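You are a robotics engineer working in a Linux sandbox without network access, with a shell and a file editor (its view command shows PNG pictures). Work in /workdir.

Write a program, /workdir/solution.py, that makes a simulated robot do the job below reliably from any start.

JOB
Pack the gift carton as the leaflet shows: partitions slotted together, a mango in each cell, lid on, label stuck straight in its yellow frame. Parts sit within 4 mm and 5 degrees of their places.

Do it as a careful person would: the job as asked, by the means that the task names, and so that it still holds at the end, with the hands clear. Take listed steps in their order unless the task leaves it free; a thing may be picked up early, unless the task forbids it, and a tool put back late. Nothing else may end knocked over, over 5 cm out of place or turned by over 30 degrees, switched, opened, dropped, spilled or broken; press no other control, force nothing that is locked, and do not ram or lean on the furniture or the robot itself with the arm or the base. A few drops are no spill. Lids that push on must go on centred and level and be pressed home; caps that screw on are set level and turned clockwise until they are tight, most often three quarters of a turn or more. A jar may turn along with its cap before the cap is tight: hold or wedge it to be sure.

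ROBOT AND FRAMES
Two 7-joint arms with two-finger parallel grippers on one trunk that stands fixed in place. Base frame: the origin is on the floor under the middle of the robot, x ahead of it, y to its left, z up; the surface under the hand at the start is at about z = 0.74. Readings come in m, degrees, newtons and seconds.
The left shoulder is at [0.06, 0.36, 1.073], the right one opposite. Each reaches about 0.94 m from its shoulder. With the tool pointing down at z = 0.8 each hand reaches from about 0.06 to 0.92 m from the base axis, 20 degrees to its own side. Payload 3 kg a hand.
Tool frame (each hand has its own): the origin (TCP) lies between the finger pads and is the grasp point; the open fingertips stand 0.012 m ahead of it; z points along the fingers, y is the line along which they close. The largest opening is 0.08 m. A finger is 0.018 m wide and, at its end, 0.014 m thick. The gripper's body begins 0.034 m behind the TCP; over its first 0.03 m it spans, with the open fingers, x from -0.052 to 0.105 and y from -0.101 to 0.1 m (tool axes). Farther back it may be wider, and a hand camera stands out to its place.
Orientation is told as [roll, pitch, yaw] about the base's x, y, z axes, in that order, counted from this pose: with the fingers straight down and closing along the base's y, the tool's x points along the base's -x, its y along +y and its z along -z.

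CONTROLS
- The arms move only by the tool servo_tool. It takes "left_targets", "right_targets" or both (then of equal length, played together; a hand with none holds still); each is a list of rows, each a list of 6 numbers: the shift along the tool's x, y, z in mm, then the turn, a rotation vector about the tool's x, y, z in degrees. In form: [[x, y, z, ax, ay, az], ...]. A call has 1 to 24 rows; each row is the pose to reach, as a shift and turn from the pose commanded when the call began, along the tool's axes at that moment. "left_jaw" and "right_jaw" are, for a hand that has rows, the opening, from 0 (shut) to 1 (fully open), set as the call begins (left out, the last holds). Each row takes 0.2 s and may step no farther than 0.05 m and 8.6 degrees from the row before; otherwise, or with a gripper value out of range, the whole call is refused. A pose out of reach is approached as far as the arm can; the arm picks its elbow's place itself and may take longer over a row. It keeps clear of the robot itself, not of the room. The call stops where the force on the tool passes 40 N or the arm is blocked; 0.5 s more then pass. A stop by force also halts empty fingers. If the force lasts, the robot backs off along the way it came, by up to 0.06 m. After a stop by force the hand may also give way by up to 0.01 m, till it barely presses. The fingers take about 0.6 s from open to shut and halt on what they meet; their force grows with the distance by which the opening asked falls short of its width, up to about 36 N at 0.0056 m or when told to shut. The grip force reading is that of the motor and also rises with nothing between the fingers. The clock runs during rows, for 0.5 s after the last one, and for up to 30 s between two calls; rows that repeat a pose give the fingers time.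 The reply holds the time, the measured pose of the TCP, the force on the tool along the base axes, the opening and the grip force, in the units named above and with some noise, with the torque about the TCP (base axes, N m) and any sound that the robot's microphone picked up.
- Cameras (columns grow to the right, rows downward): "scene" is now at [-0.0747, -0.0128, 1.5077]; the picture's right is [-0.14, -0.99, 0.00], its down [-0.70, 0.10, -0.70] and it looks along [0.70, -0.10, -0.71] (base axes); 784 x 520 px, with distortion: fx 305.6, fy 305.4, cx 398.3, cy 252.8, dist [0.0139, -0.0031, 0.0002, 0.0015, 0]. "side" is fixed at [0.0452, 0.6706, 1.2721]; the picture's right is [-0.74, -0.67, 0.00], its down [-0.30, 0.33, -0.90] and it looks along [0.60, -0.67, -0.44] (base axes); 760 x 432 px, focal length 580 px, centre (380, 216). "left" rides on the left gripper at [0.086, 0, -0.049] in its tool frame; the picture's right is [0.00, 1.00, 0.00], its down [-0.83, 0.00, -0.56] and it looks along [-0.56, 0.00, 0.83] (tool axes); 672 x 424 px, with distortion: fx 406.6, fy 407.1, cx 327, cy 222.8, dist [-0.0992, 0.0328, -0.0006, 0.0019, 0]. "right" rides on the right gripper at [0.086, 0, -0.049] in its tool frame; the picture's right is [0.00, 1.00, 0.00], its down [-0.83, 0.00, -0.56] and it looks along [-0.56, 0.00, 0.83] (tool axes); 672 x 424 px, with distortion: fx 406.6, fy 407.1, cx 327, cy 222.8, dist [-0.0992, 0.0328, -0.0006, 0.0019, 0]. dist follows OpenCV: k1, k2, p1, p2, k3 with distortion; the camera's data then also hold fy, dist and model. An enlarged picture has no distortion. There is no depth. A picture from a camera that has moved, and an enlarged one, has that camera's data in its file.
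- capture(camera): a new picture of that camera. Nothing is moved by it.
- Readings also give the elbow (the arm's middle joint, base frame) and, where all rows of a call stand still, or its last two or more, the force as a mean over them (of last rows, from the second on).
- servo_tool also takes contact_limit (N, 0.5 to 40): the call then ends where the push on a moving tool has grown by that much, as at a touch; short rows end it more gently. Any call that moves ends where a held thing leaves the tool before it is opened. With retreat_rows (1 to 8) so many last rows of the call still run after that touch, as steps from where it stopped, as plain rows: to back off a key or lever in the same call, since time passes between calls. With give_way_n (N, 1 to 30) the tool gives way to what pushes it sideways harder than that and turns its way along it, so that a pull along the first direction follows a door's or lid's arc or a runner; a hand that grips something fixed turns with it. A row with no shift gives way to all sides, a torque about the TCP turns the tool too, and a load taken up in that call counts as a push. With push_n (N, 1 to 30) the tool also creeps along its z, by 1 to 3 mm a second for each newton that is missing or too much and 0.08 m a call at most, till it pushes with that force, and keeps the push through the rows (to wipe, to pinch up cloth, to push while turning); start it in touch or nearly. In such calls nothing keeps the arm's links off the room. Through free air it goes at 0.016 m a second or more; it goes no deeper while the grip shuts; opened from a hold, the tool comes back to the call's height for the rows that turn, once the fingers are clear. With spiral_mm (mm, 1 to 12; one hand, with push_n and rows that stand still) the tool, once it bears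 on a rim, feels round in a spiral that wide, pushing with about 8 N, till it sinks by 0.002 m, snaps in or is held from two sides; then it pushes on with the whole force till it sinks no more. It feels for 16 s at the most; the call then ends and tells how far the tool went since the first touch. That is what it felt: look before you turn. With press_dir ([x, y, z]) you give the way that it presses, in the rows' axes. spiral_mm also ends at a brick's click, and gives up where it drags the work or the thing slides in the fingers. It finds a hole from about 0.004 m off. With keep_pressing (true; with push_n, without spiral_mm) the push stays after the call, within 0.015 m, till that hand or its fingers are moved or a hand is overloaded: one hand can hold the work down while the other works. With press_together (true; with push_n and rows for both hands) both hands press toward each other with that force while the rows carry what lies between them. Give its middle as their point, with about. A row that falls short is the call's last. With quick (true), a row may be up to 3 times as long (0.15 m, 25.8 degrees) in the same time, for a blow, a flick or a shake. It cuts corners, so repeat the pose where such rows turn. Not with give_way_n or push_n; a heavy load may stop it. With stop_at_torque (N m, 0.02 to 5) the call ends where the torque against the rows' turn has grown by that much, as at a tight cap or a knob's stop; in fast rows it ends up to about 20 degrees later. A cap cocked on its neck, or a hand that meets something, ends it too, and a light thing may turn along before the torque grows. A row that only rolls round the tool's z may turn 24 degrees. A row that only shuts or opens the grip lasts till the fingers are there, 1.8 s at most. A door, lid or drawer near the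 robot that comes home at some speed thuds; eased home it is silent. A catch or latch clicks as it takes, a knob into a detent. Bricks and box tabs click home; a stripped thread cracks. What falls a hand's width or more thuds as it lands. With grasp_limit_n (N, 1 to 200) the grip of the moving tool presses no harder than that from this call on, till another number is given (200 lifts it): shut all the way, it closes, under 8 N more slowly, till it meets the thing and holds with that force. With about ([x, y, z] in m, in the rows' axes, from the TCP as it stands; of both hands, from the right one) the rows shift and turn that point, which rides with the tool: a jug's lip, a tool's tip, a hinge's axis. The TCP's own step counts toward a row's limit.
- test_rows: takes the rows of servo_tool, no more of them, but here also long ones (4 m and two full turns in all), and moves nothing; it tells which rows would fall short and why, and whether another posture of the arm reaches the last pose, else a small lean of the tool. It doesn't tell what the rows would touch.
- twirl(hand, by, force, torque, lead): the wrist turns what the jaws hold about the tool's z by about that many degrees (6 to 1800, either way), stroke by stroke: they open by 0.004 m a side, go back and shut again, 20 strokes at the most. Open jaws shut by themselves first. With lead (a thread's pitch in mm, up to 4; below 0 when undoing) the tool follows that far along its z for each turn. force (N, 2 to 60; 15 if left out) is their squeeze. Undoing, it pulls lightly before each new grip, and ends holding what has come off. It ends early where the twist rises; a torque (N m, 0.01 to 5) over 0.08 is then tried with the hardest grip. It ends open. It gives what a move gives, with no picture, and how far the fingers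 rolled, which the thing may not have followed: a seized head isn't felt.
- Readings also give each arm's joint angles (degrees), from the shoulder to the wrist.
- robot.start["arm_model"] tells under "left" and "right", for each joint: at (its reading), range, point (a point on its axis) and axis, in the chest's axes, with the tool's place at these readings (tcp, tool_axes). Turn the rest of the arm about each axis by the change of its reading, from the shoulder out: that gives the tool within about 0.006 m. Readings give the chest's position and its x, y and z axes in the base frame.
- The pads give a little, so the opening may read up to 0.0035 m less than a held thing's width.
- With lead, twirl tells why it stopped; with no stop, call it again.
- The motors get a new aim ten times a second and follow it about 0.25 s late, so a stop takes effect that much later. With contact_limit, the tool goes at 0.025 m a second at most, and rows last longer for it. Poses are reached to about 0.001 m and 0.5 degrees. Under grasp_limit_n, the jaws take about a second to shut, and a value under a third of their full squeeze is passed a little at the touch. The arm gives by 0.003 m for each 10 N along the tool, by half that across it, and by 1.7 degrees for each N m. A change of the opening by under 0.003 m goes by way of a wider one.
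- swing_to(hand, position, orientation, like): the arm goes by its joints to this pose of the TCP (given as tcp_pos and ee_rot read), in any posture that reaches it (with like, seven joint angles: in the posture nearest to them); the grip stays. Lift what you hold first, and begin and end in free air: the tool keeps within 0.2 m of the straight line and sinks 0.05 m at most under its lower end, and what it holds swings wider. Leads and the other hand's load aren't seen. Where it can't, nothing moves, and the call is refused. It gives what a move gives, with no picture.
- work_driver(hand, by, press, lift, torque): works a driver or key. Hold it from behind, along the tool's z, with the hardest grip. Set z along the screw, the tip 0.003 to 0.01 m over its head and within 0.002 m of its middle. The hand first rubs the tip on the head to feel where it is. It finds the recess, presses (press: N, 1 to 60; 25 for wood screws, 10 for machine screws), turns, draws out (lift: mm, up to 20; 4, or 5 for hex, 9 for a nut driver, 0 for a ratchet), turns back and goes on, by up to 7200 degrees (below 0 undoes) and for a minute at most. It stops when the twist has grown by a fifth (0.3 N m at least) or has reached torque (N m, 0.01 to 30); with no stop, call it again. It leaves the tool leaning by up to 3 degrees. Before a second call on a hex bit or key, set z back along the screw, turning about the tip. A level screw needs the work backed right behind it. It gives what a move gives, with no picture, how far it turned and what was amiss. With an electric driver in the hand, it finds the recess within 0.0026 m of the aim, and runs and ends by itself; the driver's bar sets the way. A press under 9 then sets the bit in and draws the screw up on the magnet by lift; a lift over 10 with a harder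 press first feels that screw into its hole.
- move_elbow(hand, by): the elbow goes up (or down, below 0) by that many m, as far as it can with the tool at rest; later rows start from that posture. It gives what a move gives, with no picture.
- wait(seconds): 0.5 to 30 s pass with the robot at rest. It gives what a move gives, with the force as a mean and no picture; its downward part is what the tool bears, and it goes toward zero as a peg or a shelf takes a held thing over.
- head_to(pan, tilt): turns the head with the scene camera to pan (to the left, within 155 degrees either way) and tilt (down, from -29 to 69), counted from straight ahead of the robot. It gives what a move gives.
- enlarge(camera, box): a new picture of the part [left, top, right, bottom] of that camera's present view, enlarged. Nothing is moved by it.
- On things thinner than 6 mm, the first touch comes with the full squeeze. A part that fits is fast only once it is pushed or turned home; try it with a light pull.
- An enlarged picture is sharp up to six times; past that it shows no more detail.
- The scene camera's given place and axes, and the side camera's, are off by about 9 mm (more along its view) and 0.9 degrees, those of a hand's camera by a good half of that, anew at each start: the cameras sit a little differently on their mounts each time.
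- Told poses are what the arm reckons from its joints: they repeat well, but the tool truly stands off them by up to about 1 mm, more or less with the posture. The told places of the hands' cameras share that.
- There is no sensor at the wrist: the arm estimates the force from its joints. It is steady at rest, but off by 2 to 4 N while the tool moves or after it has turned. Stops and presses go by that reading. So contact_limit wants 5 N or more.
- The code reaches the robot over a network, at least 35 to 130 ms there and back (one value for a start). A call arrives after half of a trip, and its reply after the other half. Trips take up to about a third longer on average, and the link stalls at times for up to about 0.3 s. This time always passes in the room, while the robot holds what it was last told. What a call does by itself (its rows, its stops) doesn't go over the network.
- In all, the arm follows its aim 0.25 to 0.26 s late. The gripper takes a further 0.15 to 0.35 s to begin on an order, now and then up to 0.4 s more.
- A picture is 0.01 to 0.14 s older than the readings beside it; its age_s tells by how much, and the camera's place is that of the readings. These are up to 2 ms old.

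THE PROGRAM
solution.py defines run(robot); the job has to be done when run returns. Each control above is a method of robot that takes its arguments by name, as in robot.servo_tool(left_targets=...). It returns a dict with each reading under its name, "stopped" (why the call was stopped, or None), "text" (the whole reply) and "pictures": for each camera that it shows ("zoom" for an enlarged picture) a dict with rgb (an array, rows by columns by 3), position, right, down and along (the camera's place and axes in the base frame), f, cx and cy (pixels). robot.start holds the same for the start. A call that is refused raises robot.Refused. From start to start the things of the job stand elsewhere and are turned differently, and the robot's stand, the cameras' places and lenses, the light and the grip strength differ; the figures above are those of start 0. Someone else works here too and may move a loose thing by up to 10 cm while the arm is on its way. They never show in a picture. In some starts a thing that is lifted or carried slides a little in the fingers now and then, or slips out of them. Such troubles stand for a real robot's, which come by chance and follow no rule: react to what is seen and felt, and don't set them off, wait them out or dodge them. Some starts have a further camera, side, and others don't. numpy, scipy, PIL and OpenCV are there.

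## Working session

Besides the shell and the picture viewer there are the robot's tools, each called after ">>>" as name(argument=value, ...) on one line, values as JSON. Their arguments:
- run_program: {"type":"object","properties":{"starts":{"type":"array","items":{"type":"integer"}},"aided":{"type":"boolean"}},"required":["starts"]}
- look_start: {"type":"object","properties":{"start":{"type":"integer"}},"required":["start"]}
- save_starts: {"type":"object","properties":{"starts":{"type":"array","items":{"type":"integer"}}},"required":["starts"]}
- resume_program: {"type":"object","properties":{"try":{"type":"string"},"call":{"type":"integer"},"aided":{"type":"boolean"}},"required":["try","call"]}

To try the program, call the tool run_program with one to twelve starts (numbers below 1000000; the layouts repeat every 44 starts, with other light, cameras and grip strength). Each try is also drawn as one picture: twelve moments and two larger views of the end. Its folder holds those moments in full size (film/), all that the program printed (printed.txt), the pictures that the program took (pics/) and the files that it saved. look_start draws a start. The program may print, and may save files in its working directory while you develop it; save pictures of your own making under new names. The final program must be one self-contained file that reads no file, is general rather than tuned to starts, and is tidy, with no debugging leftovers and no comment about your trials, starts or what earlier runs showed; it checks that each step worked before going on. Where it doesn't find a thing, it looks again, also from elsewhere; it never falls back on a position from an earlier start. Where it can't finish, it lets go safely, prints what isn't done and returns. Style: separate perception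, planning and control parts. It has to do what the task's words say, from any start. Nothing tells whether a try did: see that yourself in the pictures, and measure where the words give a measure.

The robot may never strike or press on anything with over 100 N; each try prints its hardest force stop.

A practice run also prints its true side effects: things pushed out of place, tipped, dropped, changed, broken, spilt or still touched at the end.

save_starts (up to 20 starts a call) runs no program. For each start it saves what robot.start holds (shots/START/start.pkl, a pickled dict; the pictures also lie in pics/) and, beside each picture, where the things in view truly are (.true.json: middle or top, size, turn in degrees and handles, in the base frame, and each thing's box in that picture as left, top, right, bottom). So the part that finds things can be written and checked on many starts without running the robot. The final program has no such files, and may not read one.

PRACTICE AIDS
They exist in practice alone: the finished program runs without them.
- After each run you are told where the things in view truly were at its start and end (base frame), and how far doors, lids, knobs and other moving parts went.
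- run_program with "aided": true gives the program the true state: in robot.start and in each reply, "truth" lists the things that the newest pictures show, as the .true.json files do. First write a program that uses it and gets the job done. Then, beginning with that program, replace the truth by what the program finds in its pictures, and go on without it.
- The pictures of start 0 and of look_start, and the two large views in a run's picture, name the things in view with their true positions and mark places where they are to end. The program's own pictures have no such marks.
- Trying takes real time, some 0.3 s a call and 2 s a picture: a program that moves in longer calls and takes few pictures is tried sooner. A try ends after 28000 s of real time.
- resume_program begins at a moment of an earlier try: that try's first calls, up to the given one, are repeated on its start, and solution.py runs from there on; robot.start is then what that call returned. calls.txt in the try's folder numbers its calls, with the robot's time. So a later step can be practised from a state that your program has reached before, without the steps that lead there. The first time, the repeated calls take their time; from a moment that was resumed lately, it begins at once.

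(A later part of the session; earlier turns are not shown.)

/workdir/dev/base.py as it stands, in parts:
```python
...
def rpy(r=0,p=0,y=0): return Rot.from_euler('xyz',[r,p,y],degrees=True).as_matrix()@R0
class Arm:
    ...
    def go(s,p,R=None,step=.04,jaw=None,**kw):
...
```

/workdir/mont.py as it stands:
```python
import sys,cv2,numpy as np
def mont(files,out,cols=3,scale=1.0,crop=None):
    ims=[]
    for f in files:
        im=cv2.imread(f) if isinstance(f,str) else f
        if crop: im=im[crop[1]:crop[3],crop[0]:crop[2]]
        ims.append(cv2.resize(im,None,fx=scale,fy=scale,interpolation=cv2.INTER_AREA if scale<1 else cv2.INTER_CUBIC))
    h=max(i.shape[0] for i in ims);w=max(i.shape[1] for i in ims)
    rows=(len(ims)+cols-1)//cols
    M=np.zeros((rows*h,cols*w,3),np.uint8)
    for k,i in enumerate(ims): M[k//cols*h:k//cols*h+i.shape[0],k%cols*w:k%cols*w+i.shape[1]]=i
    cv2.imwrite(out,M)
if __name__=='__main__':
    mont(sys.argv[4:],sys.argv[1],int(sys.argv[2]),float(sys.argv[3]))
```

```bash
cd /workdir; ls runs/003_start0 runs/003_start0/pics runs/003_start0/film; cat runs/003_start0/calls.txt | cut -c1-200
```

```text
runs/003_start0:
calls.txt
film
film.png
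pics
printed.txt
solution.py

runs/003_start0/film:
00_0s.png
01_0s.png
02_4s.png
03_4s.png
04_10s.png
05_10s.png
06_16s.png
07_16s.png
08_24s.png
09_24s.png
10_24s.png
11_24s.png

runs/003_start0/pics:
000_left.json
000_left.png
000_right.json
000_right.png
000_scene.json
000_scene.png
000_side.json
000_side.png
003_scene.json
003_scene.png
004_zoom.json
004_zoom.png
005_zoom.json
005_zoom.png
006_zoom.json
006_zoom.png
008_right.json
008_right.png
009_zoom.json
009_zoom.png
010_zoom.json
010_zoom.png
013_right.json
013_right.png
015_right.json
015_right.png
017_right.json
017_right.png
021_left.json
021_left.png
023_left.json
023_left.png
026_left.json
026_left.png
1 2.7 s servo_tool
2 3.9 s servo_tool
3 3.9 s capture
4 4.0 s enlarge
5 4.1 s enlarge
6 4.2 s enlarge
7 8.2 s servo_tool
8 8.2 s capture
9 8.3 s enlarge
10 8.4 s enlarge
11 9.7 s servo_tool
12 9.9 s capture
13 12.3 s servo_tool
14 12.3 s capture
15 14.1 s servo_tool
16 14.1 s capture
17 16.4 s servo_tool
18 19.4 s servo_tool
19 19.5 s capture
20 20.6 s servo_tool
21 20.7 s capture
22 23.6 s servo_tool
23 23.7 s capture
```

```bash
cd /workdir; P=runs/003_start0/pics; python3 mont.py /tmp/m.png 2 1.0 $P/004_zoom.png $P/005_zoom.png $P/006_zoom.png $P/008_right.png $P/009_zoom.png $P/010_zoom.png;  python3 mont.py /tmp/m2.png 2 1.0 $P/013_right.png $P/015_right.png $P/017_right.png $P/021_left.png $P/023_left.png $P/026_left.png
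```

```text
(no output)
```

View /tmp/m.png

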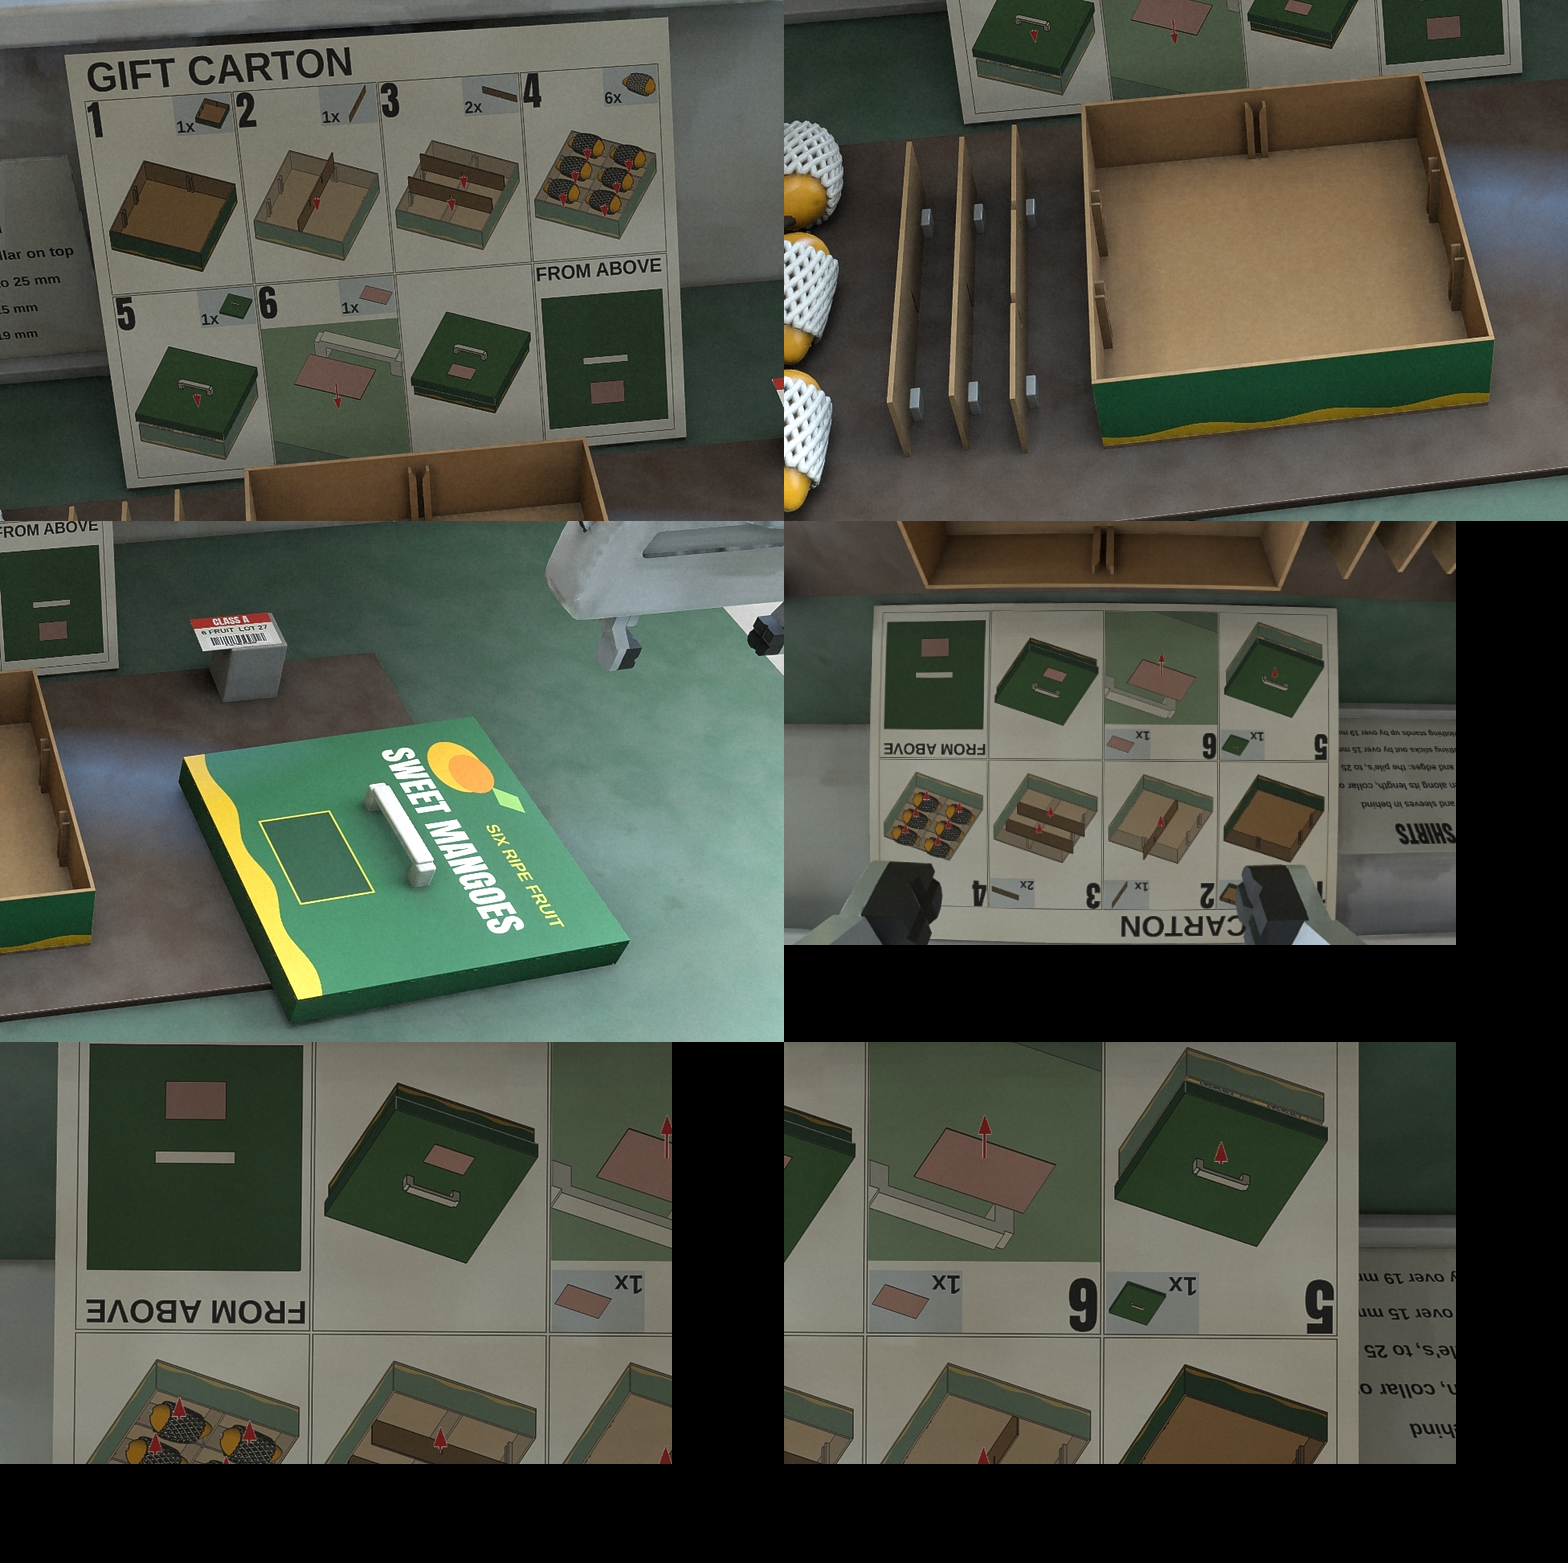

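View /tmp/m2.png

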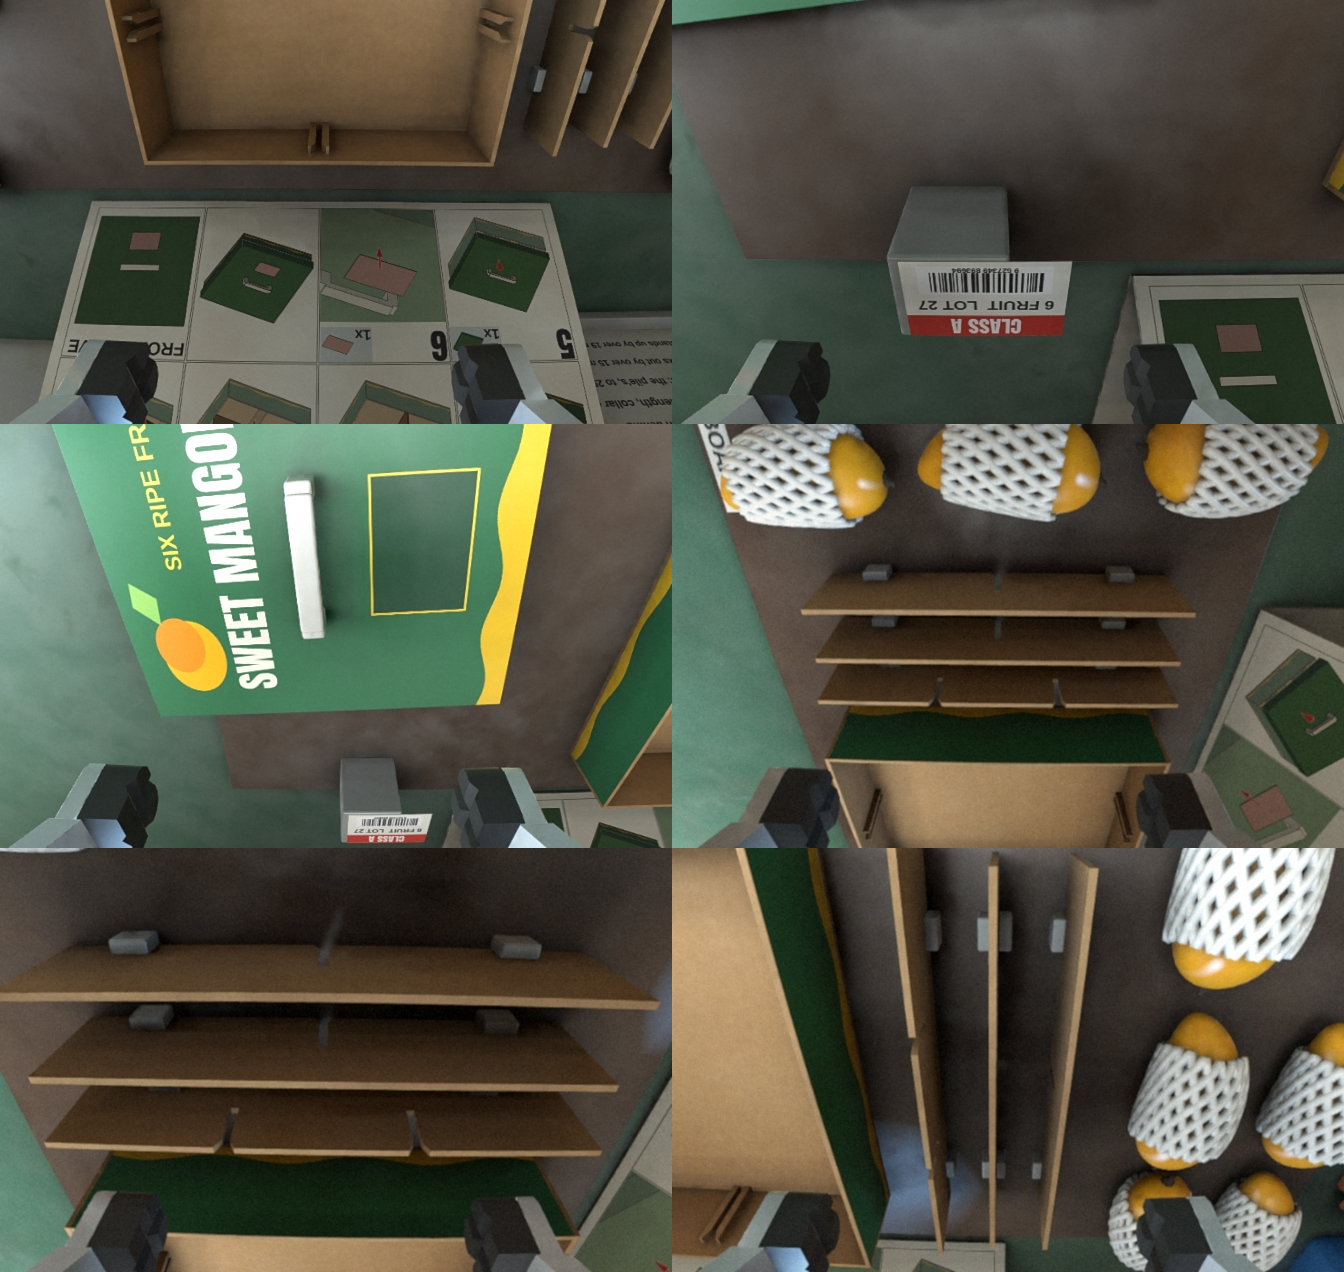

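View /workdir/runs/003_start0/film.png

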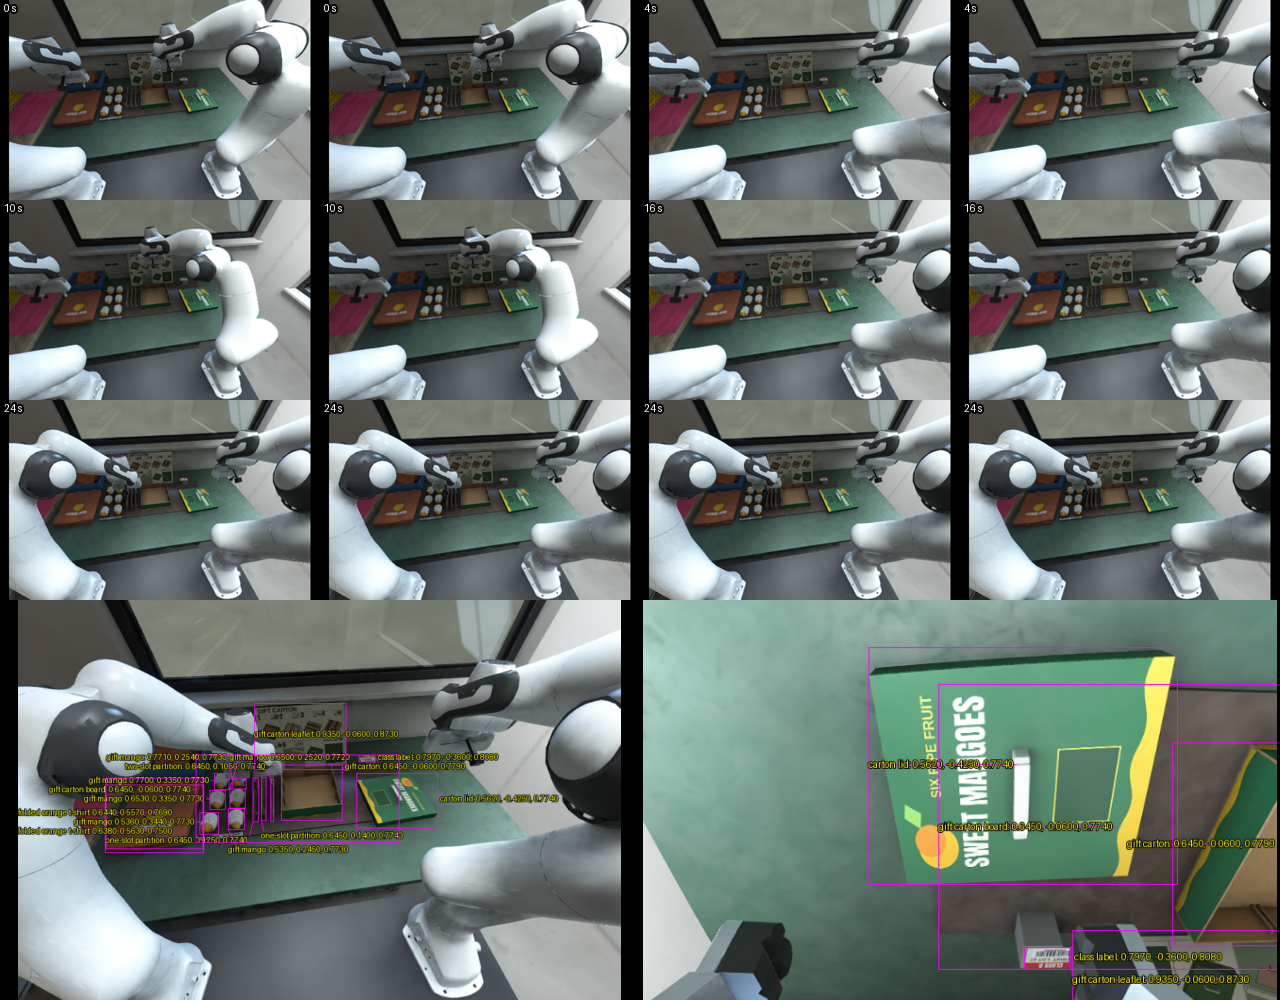

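```bash
cd /workdir; cat > dev/e1.py <<'E'
def run(robot):
    L=Arm(robot,'left'); Rr=Arm(robot,'right')
    r=L.go([0.45,0.5,1.05])
    r=Rr.go([0.45,-0.5,1.05])
    print(r['truth'])
    robot.enlarge(camera='scene',box=[425,185,485,235])
    robot.enlarge(camera='side',box=[400,130,480,190])
    robot.enlarge(camera='scene',box=[365,140,425,190])
    Rr.go([0.78,-0.36,0.92],rpy(0,0,0))
    Rr.go([0.79,-0.36,0.85],rpy(0,0,0)); robot.capture(camera='right')
    Rr.go([0.79,-0.36,0.87],rpy(0,0,0))
    Rr.go([0.797,-0.36,0.87],rpy(0,0,90));robot.capture(camera='right')
    Rr.go([0.797,-0.36,0.87],rpy(0,0,0))
    Rr.go([0.797,-0.36,0.87],rpy(0,0,-90));robot.capture(camera='right')
    Rr.go([0.797,-0.36,0.87],rpy(0,0,0))
    Rr.go([0.70,-0.34,0.89],rpy(0,0,0))
    Rr.go([0.73,-0.34,0.86],rpy(0,-30,0));robot.capture(camera='right')
    Rr.go([0.70,-0.34,0.95],rpy(0,0,0))
    Rr.go([0.70,-0.06,0.95],rpy(0,0,0));robot.capture(camera='right')
    Rr.go([0.75,-0.06,0.86],rpy(0,0,0));robot.capture(camera='right')
    Rr.go([0.70,-0.06,0.95],rpy(0,0,0))
    Rr.go([0.685,0.02,0.86],rpy(0,0,90));robot.capture(camera='right')
    Rr.go([0.645,0.02,0.95],rpy(0,0,0))
    Rr.go([0.55,-0.06,1.0],rpy(0,20,0));robot.capture(camera='right')
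E
cat dev/base.py dev/e1.py > solution.py
```

```text
(no output)
```

>>> run_program(starts=[0], aided=true)

```text
start 0: the program ran to its end; ended at 39 s after 29 calls; force stops 0; side effects: none; picture: runs/004_start0/film.png
truly, at the start (base frame, m): two-slot partition middle [0.645, 0.105, 0.774], turned 0.0 degrees; one-slot partition middle [0.645, 0.14, 0.774], turned 0.0 degrees; one-slot partition middle [0.645, 0.175, 0.774], turned 0.0 degrees; gift mango middle [0.535, 0.245, 0.773], turned 2.0 degrees; gift mango middle [0.536, 0.344, 0.773], turned 175.0 degrees; gift mango middle [0.65, 0.252, 0.772], turned -4.0 degrees; gift mango middle [0.653, 0.335, 0.773], turned 1.0 degrees; gift mango middle [0.771, 0.254, 0.773], turned -178.0 degrees; gift mango middle [0.77, 0.335, 0.773], turned -4.0 degrees; carton lid middle [0.562, -0.425, 0.774], turned -175.0 degrees; class label middle [0.797, -0.36, 0.808], turned -90.0 degrees; gift carton middle [0.645, -0.06, 0.779], turned -90.0 degrees; folded orange t-shirt middle [0.644, 0.557, 0.769], turned -89.0 degrees; gift carton board middle [0.645, -0.06, 0.774], turned -90.0 degrees; folded orange t-shirt middle [0.638, 0.563, 0.75], turned -91.0 degrees; gift carton leaflet middle [0.935, -0.06, 0.873], turned -90.0 degrees
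truly, at the end (base frame, m): two-slot partition middle [0.645, 0.105, 0.774], turned 0.0 degrees; one-slot partition middle [0.645, 0.14, 0.774], turned 0.0 degrees; one-slot partition middle [0.645, 0.175, 0.774], turned 0.0 degrees; gift mango middle [0.535, 0.245, 0.773], turned 2.0 degrees; gift mango middle [0.536, 0.344, 0.773], turned 175.0 degrees; gift mango middle [0.65, 0.252, 0.772], turned -4.0 degrees; gift mango middle [0.653, 0.335, 0.773], turned 1.0 degrees; gift mango middle [0.771, 0.254, 0.773], turned -178.0 degrees; gift mango middle [0.77, 0.335, 0.773], turned -4.0 degrees; carton lid middle [0.562, -0.425, 0.774], turned -175.0 degrees; class label middle [0.797, -0.36, 0.808], turned -90.0 degrees; gift carton middle [0.645, -0.06, 0.779], turned -90.0 degrees; gift carton board middle [0.645, -0.06, 0.774], turned -90.0 degrees; folded orange t-shirt middle [0.644, 0.557, 0.769], turned -89.0 degrees; folded orange t-shirt middle [0.638, 0.563, 0.75], turned -91.0 degrees; gift carton leaflet middle [0.935, -0.06, 0.873], turned -90.0 degrees
[{'name': 'two-slot partition', 'centre': [0.645, 0.105, 0.774], 'size': [0.244, 0.003, 0.052], 'yaw': 0.0, 'tilt': 0, 'foot_top_z': [0.748, 0.8]}, {'name': 'one-slot partition', 'centre': [0.645, 0.14, 0.774], 'size': [0.229, 0.003, 0.052], 'yaw': 0.0, 'tilt': 0, 'foot_top_z': [0.748, 0.8]}, {'name': 'one-slot partition', 'centre': [0.645, 0.175, 0.774], 'size': [0.229, 0.003, 0.052], 'yaw': 0.0, 'tilt': 0, 'foot_top_z': [0.748, 0.8]}, {'name': 'gift mango', 'centre': [0.535, 0.245, 0.773], 'size': [0.098, 0.055, 0.052], 'yaw': 2.0, 'tilt': 16, 'foot_top_z': [0.739, 0.806]}, {'name': 'gift mango', 'centre': [0.536, 0.344, 0.773], 'size': [0.098, 0.055, 0.052], 'yaw': 175.0, 'tilt': 16, 'foot_top_z':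 [0.739, 0.806]}, {'name': 'gift mango', 'centre': [0.65, 0.252, 0.772], 'size': [0.098, 0.055, 0.052], 'yaw': -4.0, 'tilt': 7, 'foot_top_z': [0.741, 0.804]}, {'name': 'gift mango', 'centre': [0.653, 0.335, 0.773], 'size': [0.098, 0.055, 0.052], 'yaw': 1.0, 'tilt': 16, 'foot_top_z': [0.739, 0.806]}, {'name': 'gift mango', 'centre': [0.771, 0.254, 0.773], 'size': [0.098, 0.055, 0.052], 'yaw': -178.0, 'tilt': 16, 'foot_top_z': [0.739, 0.806]}, {'name': 'gift mango', 'centre': [0.77, 0.335, 0.773], 'size': [0.098, 0.055, 0.052], 'yaw': -4.0, 'tilt': 16, 'foot_top_z': [0.739, 0.806]}, {'name': 'carton lid', 'centre': [0.562, -0.425, 0.774], 'size': [0.246, 0.261, 0.053], 'yaw': -175.0, 'tilt': 2, 'foot_top_z': [0.74, 0.807]}, {'name': 'class label', 'centre': [0.797, -0.36, 0.808], 'size': [0.07, 0.044, 0.0], 'yaw': -90.0, 'tilt': 0, 'foot_top_z': [0.808, 0.809]}, {'name': 'folded orange t-shirt', 'centre': [0.644, 0.557, 0.769], 'size': [0.286, 0.372, 0.02], 'yaw': -89.0, 'tilt': 0, 'foot_top_z': [0.76, 0.779]}, {'name': 'folded orange t-shirt', 'centre': [0.638, 0.563, 0.75], 'size': [0.286, 0.372, 0.02], 'yaw': -91.0, 'tilt': 0, 'foot_top_z': [0.74, 0.76]}]
```

```bash
cd /workdir; P=runs/004_start0/pics; ls $P/*.png | tail -n +5;  python3 mont.py /tmp/m.png 2 1.0 $(ls $P/*.png | tail -n +5 | head -7);  python3 mont.py /tmp/m2.png 2 1.0 $(ls $P/*.png | tail -n +12)
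```

```text
runs/004_start0/pics/003_zoom.png
runs/004_start0/pics/004_zoom.png
runs/004_start0/pics/005_zoom.png
runs/004_start0/pics/009_right.png
runs/004_start0/pics/013_right.png
runs/004_start0/pics/017_right.png
runs/004_start0/pics/022_right.png
runs/004_start0/pics/025_right.png
runs/004_start0/pics/028_right.png
runs/004_start0/pics/031_right.png
runs/004_start0/pics/035_right.png
```

View /tmp/m.png

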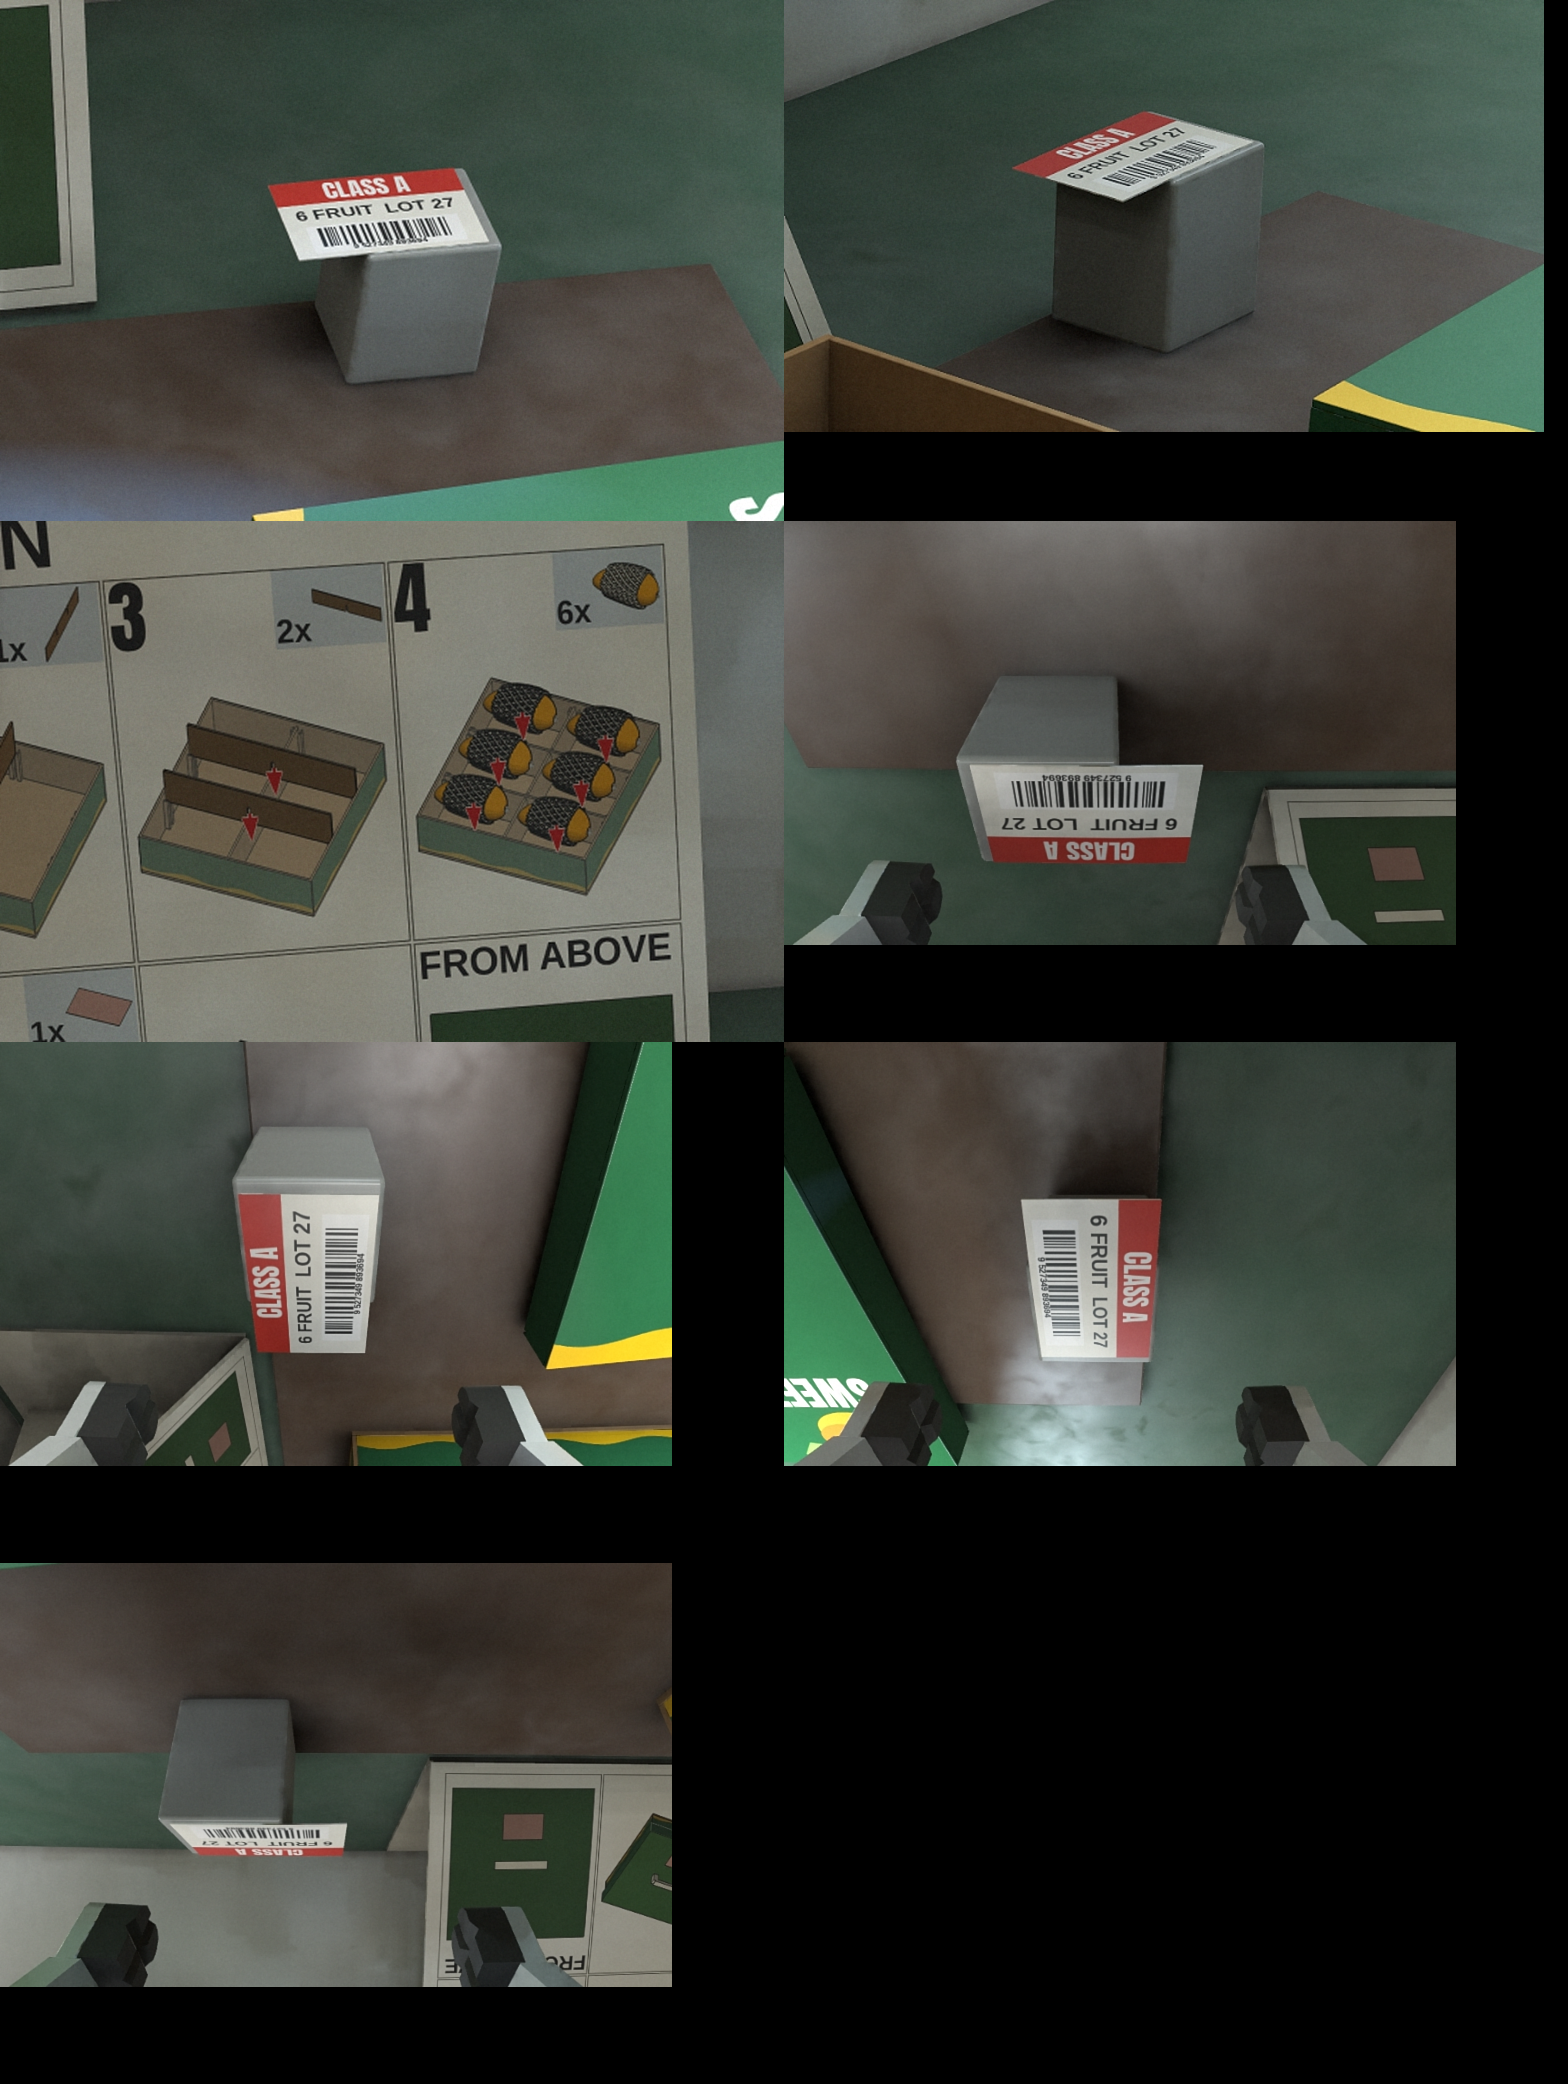

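View /tmp/m2.png

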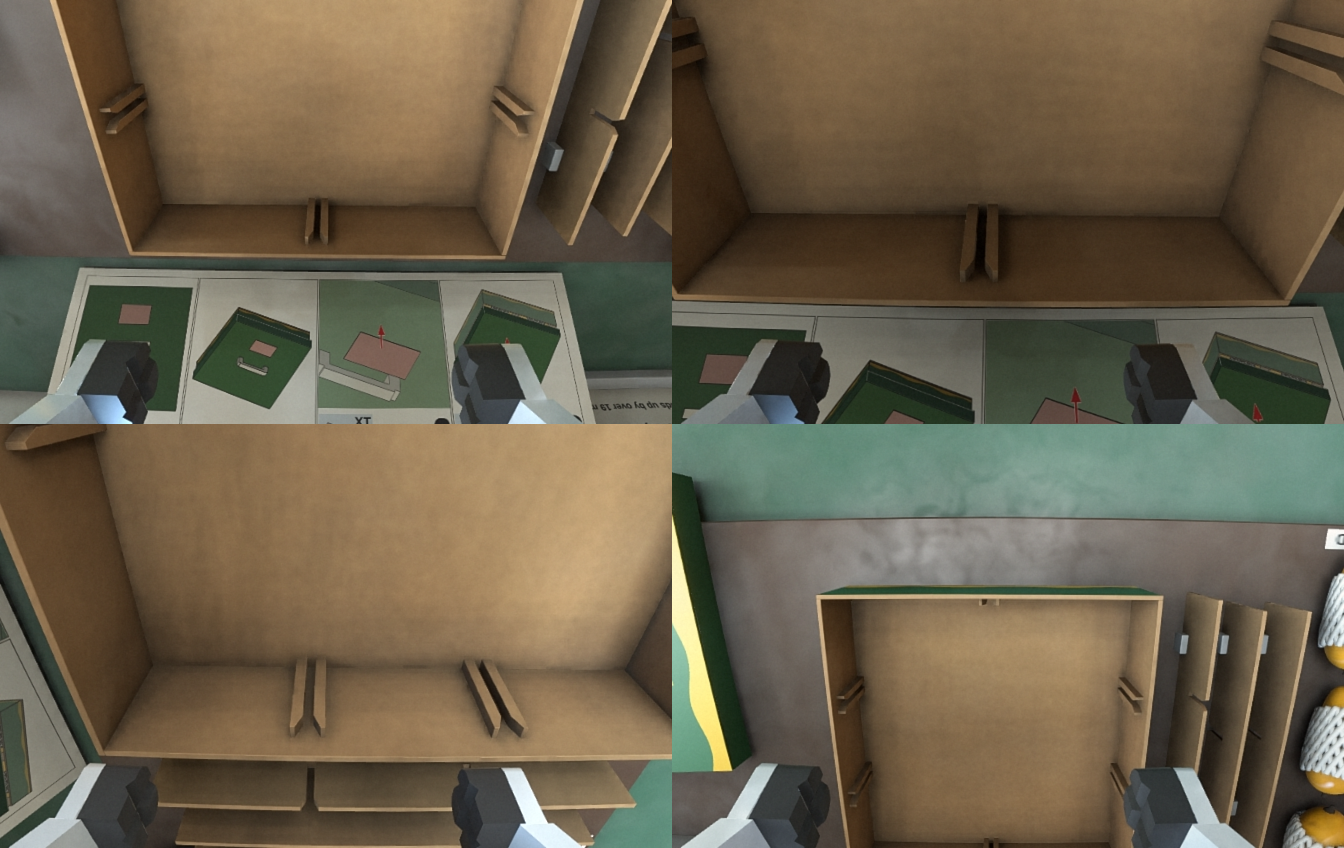

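```bash
cd /workdir; cat > dev/base.py <<'E'
import math, pickle
import numpy as np, cv2
from scipy.spatial.transform import Rotation as Rot
R0=np.diag([-1.,1.,-1.])
def rpy(r=0,p=0,y=0): return Rot.from_euler('xyz',[r,p,y],degrees=True).as_matrix()@R0
class Arm:
    def __init__(s,robot,side):
        s.robot=robot; s.side=side; s.read(robot.start)
    def read(s,r):
        s.r=r; s.p=np.array(r[s.side+'_tcp_pos']); s.R=rpy(*r[s.side+'_ee_rot'])
        s.F=np.array(r[s.side+'_ft_force']); s.w=r[s.side+'_gripper_width']
    def rows(s,p,R,step=.04,astep=8):
        d=s.R.T@(np.array(p)-s.p); rv=Rot.from_matrix(s.R.T@R).as_rotvec(degrees=True)
        n=max(1,math.ceil(np.linalg.norm(d)/step),math.ceil(np.linalg.norm(rv)/astep))
        return [[*(d*1000*k/n).tolist(),*(rv*k/n).tolist()] for k in range(1,n+1)]
    def go(s,p,R=None,step=.04,jaw=None,hold=1,**kw):
        R=s.R if R is None else R
        while True:
            rows=s.rows(p,R,step); rows+=rows[-1:]*hold; part=rows[:24]
            if jaw is not None: kw[s.side+'_jaw']=jaw/.08
            r=s.robot.servo_tool(**{s.side+'_targets':part},**kw); s.read(r)
            if r['stopped'] or len(rows)<=24: return r
    def fine(s,p,R=None,**kw):
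        R=s.R if R is None else R
        s.go(p,R,**kw); return s.go(p,R)
    def jaw(s,w,**kw):
        r=s.robot.servo_tool(**{s.side+'_targets':[[0]*6],s.side+'_jaw':w/.08},**kw); s.read(r); return r
    def say(s,tag):
        r=s.r; print(tag,'t',r['t'],'p',s.p.tolist(),r[s.side+'_ee_rot'],'F',s.F.tolist(),'w',s.w,'g',r[s.side+'_grasp_force'],'stop',r['stopped'],{k:v for k,v in r.items() if 'sound' in k or 'heard' in k})
def truth(r,name): return [t for t in r['truth'] if name in t['name']]
def show(r,name):
    for t in truth(r,name): print('    T',t['name'],t['centre'],t['size'],t['yaw'],t['tilt'],t['foot_top_z'])
E
cat > dev/e1.py <<'E'
def run(robot):
    L=Arm(robot,'left'); A=Arm(robot,'right')
    lab=np.array(truth(robot.start,'label')[0]['centre'])
    g=lab+[0,.022,0]
    R=rpy(0,0,90)
    A.go(g+[0,0,.08],R,jaw=.06); A.say('above')
    A.fine(g+[0,0,.009],R); A.say('at')
    robot.capture(camera='right')
    r=A.jaw(0,grasp_limit_n=3); A.say('closed'); print(r['text']); show(r,'label')
    robot.capture(camera='right')
    robot.enlarge(camera='side',box=[400,120,480,180])
    r=A.go(g+[0,0,.014],R,step=.002); A.say('up'); show(r,'label')
    robot.capture(camera='right')
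    r=A.go(g+[0,0,.06],R,step=.01); A.say('up'); show(r,'label')
    robot.capture(camera='right')
    robot.enlarge(camera='side',box=[390,90,490,180])
    r=A.go([.6,-.35,.9],R); A.say('carry'); show(r,'label')
    robot.capture(camera='right')
E
cat dev/base.py dev/e1.py > solution.py
```

```text
(no output)
```

>>> run_program(starts=[0], aided=true)

```text
start 0: the program ran to its end; ended at 15 s after 14 calls; force stops 0; side effects: carton label is still touched; picture: runs/005_start0/film.png
truly, at the start (base frame, m): two-slot partition middle [0.645, 0.105, 0.774], turned 0.0 degrees; one-slot partition middle [0.645, 0.14, 0.774], turned 0.0 degrees; one-slot partition middle [0.645, 0.175, 0.774], turned 0.0 degrees; gift mango middle [0.535, 0.245, 0.773], turned 2.0 degrees; gift mango middle [0.536, 0.344, 0.773], turned 175.0 degrees; gift mango middle [0.65, 0.252, 0.772], turned -4.0 degrees; gift mango middle [0.653, 0.335, 0.773], turned 1.0 degrees; gift mango middle [0.771, 0.254, 0.773], turned -178.0 degrees; gift mango middle [0.77, 0.335, 0.773], turned -4.0 degrees; carton lid middle [0.562, -0.425, 0.774], turned -175.0 degrees; class label middle [0.797, -0.36, 0.808], turned -90.0 degrees; gift carton middle [0.645, -0.06, 0.779], turned -90.0 degrees; folded orange t-shirt middle [0.644, 0.557, 0.769], turned -89.0 degrees; gift carton board middle [0.645, -0.06, 0.774], turned -90.0 degrees; folded orange t-shirt middle [0.638, 0.563, 0.75], turned -91.0 degrees; gift carton leaflet middle [0.935, -0.06, 0.873], turned -90.0 degrees
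truly, at the end (base frame, m): two-slot partition middle [0.645, 0.105, 0.774], turned 0.0 degrees; one-slot partition middle [0.645, 0.14, 0.774], turned 0.0 degrees; one-slot partition middle [0.645, 0.175, 0.774], turned 0.0 degrees; gift mango middle [0.535, 0.245, 0.773], turned 2.0 degrees; gift mango middle [0.536, 0.344, 0.773], turned 175.0 degrees; gift mango middle [0.65, 0.252, 0.772], turned -4.0 degrees; gift mango middle [0.653, 0.335, 0.773], turned 1.0 degrees; gift mango middle [0.771, 0.254, 0.773], turned -178.0 degrees; gift mango middle [0.77, 0.335, 0.773], turned -4.0 degrees; carton lid middle [0.562, -0.425, 0.774], turned -175.0 degrees; class label middle [0.6, -0.373, 0.896], turned -90.0 degrees; folded orange t-shirt middle [0.644, 0.557, 0.769], turned -89.0 degrees; gift carton board middle [0.645, -0.06, 0.774], turned -90.0 degrees; gift carton middle [0.645, -0.06, 0.779], turned -90.0 degrees; folded orange t-shirt middle [0.638, 0.563, 0.75], turned -91.0 degrees; gift carton leaflet middle [0.935, -0.06, 0.873], turned -90.0 degrees
above t 3.3 p [0.7969, -0.3387, 0.8878] [0.0, 0.0, 90.0] F [-0.5, -0.1, -1.6] w 0.06 g 0.0 stop None {}
at t 5.4 p [0.797, -0.3375, 0.8175] [0.0, 0.0, 89.9] F [0.0, 0.6, -0.9] w 0.06 g 0.0 stop None {}
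closed t 8.8 p [0.797, -0.3377, 0.8172] [0.0, 0.0, 89.9] F [-0.2, 0.4, -0.9] w 0.0304 g 0.1 stop None {}
t: 8.8
left_tcp_pos: [0.5376, 0.4336, 1.036]
left_ee_rot: [0.0, 0.0, 0.0]
left_ft_force: [-0.5, 0.1, -0.4]
left_mean force: [-0.59, 0.16, -0.17]
left_torque: [-0.02, -0.26, 0.15]
left_gripper_width: 0.08
left_grasp_force: 0.1
left_joint angles: [-9.2, -8.6, 0.4, 134.0, 0.1, 54.7, -8.9]
left_elbow: [0.094, 0.365, 1.398]
right_tcp_pos: [0.797, -0.3377, 0.8172]
right_ee_rot: [0.0, 0.0, 89.9]
right_ft_force: [-0.2, 0.4, -0.9]
right_mean force: [-0.16, 0.7, -0.79]
right_torque: [0.06, 0.17, 0.04]
right_gripper_width: 0.0304
right_grasp_force: 0.1
right_joint angles: [-4.8, 52.3, 8.8, 77.3, -8.9, 51.1, -83.7]
right_elbow: [0.3601, -0.372, 1.2021]
right joints allow a turn about the tool's z of: [230.0, -140.0]
chest position: [-0.0, 0.0001, 1.0731]
chest axes: [[1.0, 0.0, 0.0], [0.0, 1.0, 0.0], [0.0, 0.0, 1.0]]
head pan, tilt: [-8.2, 45.2]
    T class label [0.797, -0.361, 0.817] [0.07, 0.044, 0.0] -90.0 30 [0.808, 0.826]
up t 11.2 p [0.7967, -0.3379, 0.8217] [-0.1, 0.0, 90.0] F [-1.2, -0.2, -1.0] w 0.0146 g 3.9 stop None {}
    T class label [0.797, -0.361, 0.821] [0.07, 0.044, 0.0] -90.0 39 [0.808, 0.834]
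up t 13.0 p [0.7975, -0.3381, 0.868] [-0.1, 0.0, 90.0] F [-0.9, -0.7, -1.0] w 0.0146 g 3.9 stop None {}
    T class label [0.797, -0.361, 0.863] [0.07, 0.044, 0.0] -90.0 29 [0.846, 0.88]
carry t 15.1 p [0.5997, -0.3506, 0.901] [-0.1, 0.0, 89.9] F [-1.3, 1.0, -1.2] w 0.0146 g 3.2 stop None {}
    T class label [0.6, -0.373, 0.897] [0.07, 0.044, 0.0] -90.0 29 [0.88, 0.913]
```

```bash
cd /workdir; P=runs/005_start0/pics; python3 mont.py /tmp/m.png 2 1.0 $(ls $P/*.png | tail -n +5 | head -8)
```

```text
(no output)
```

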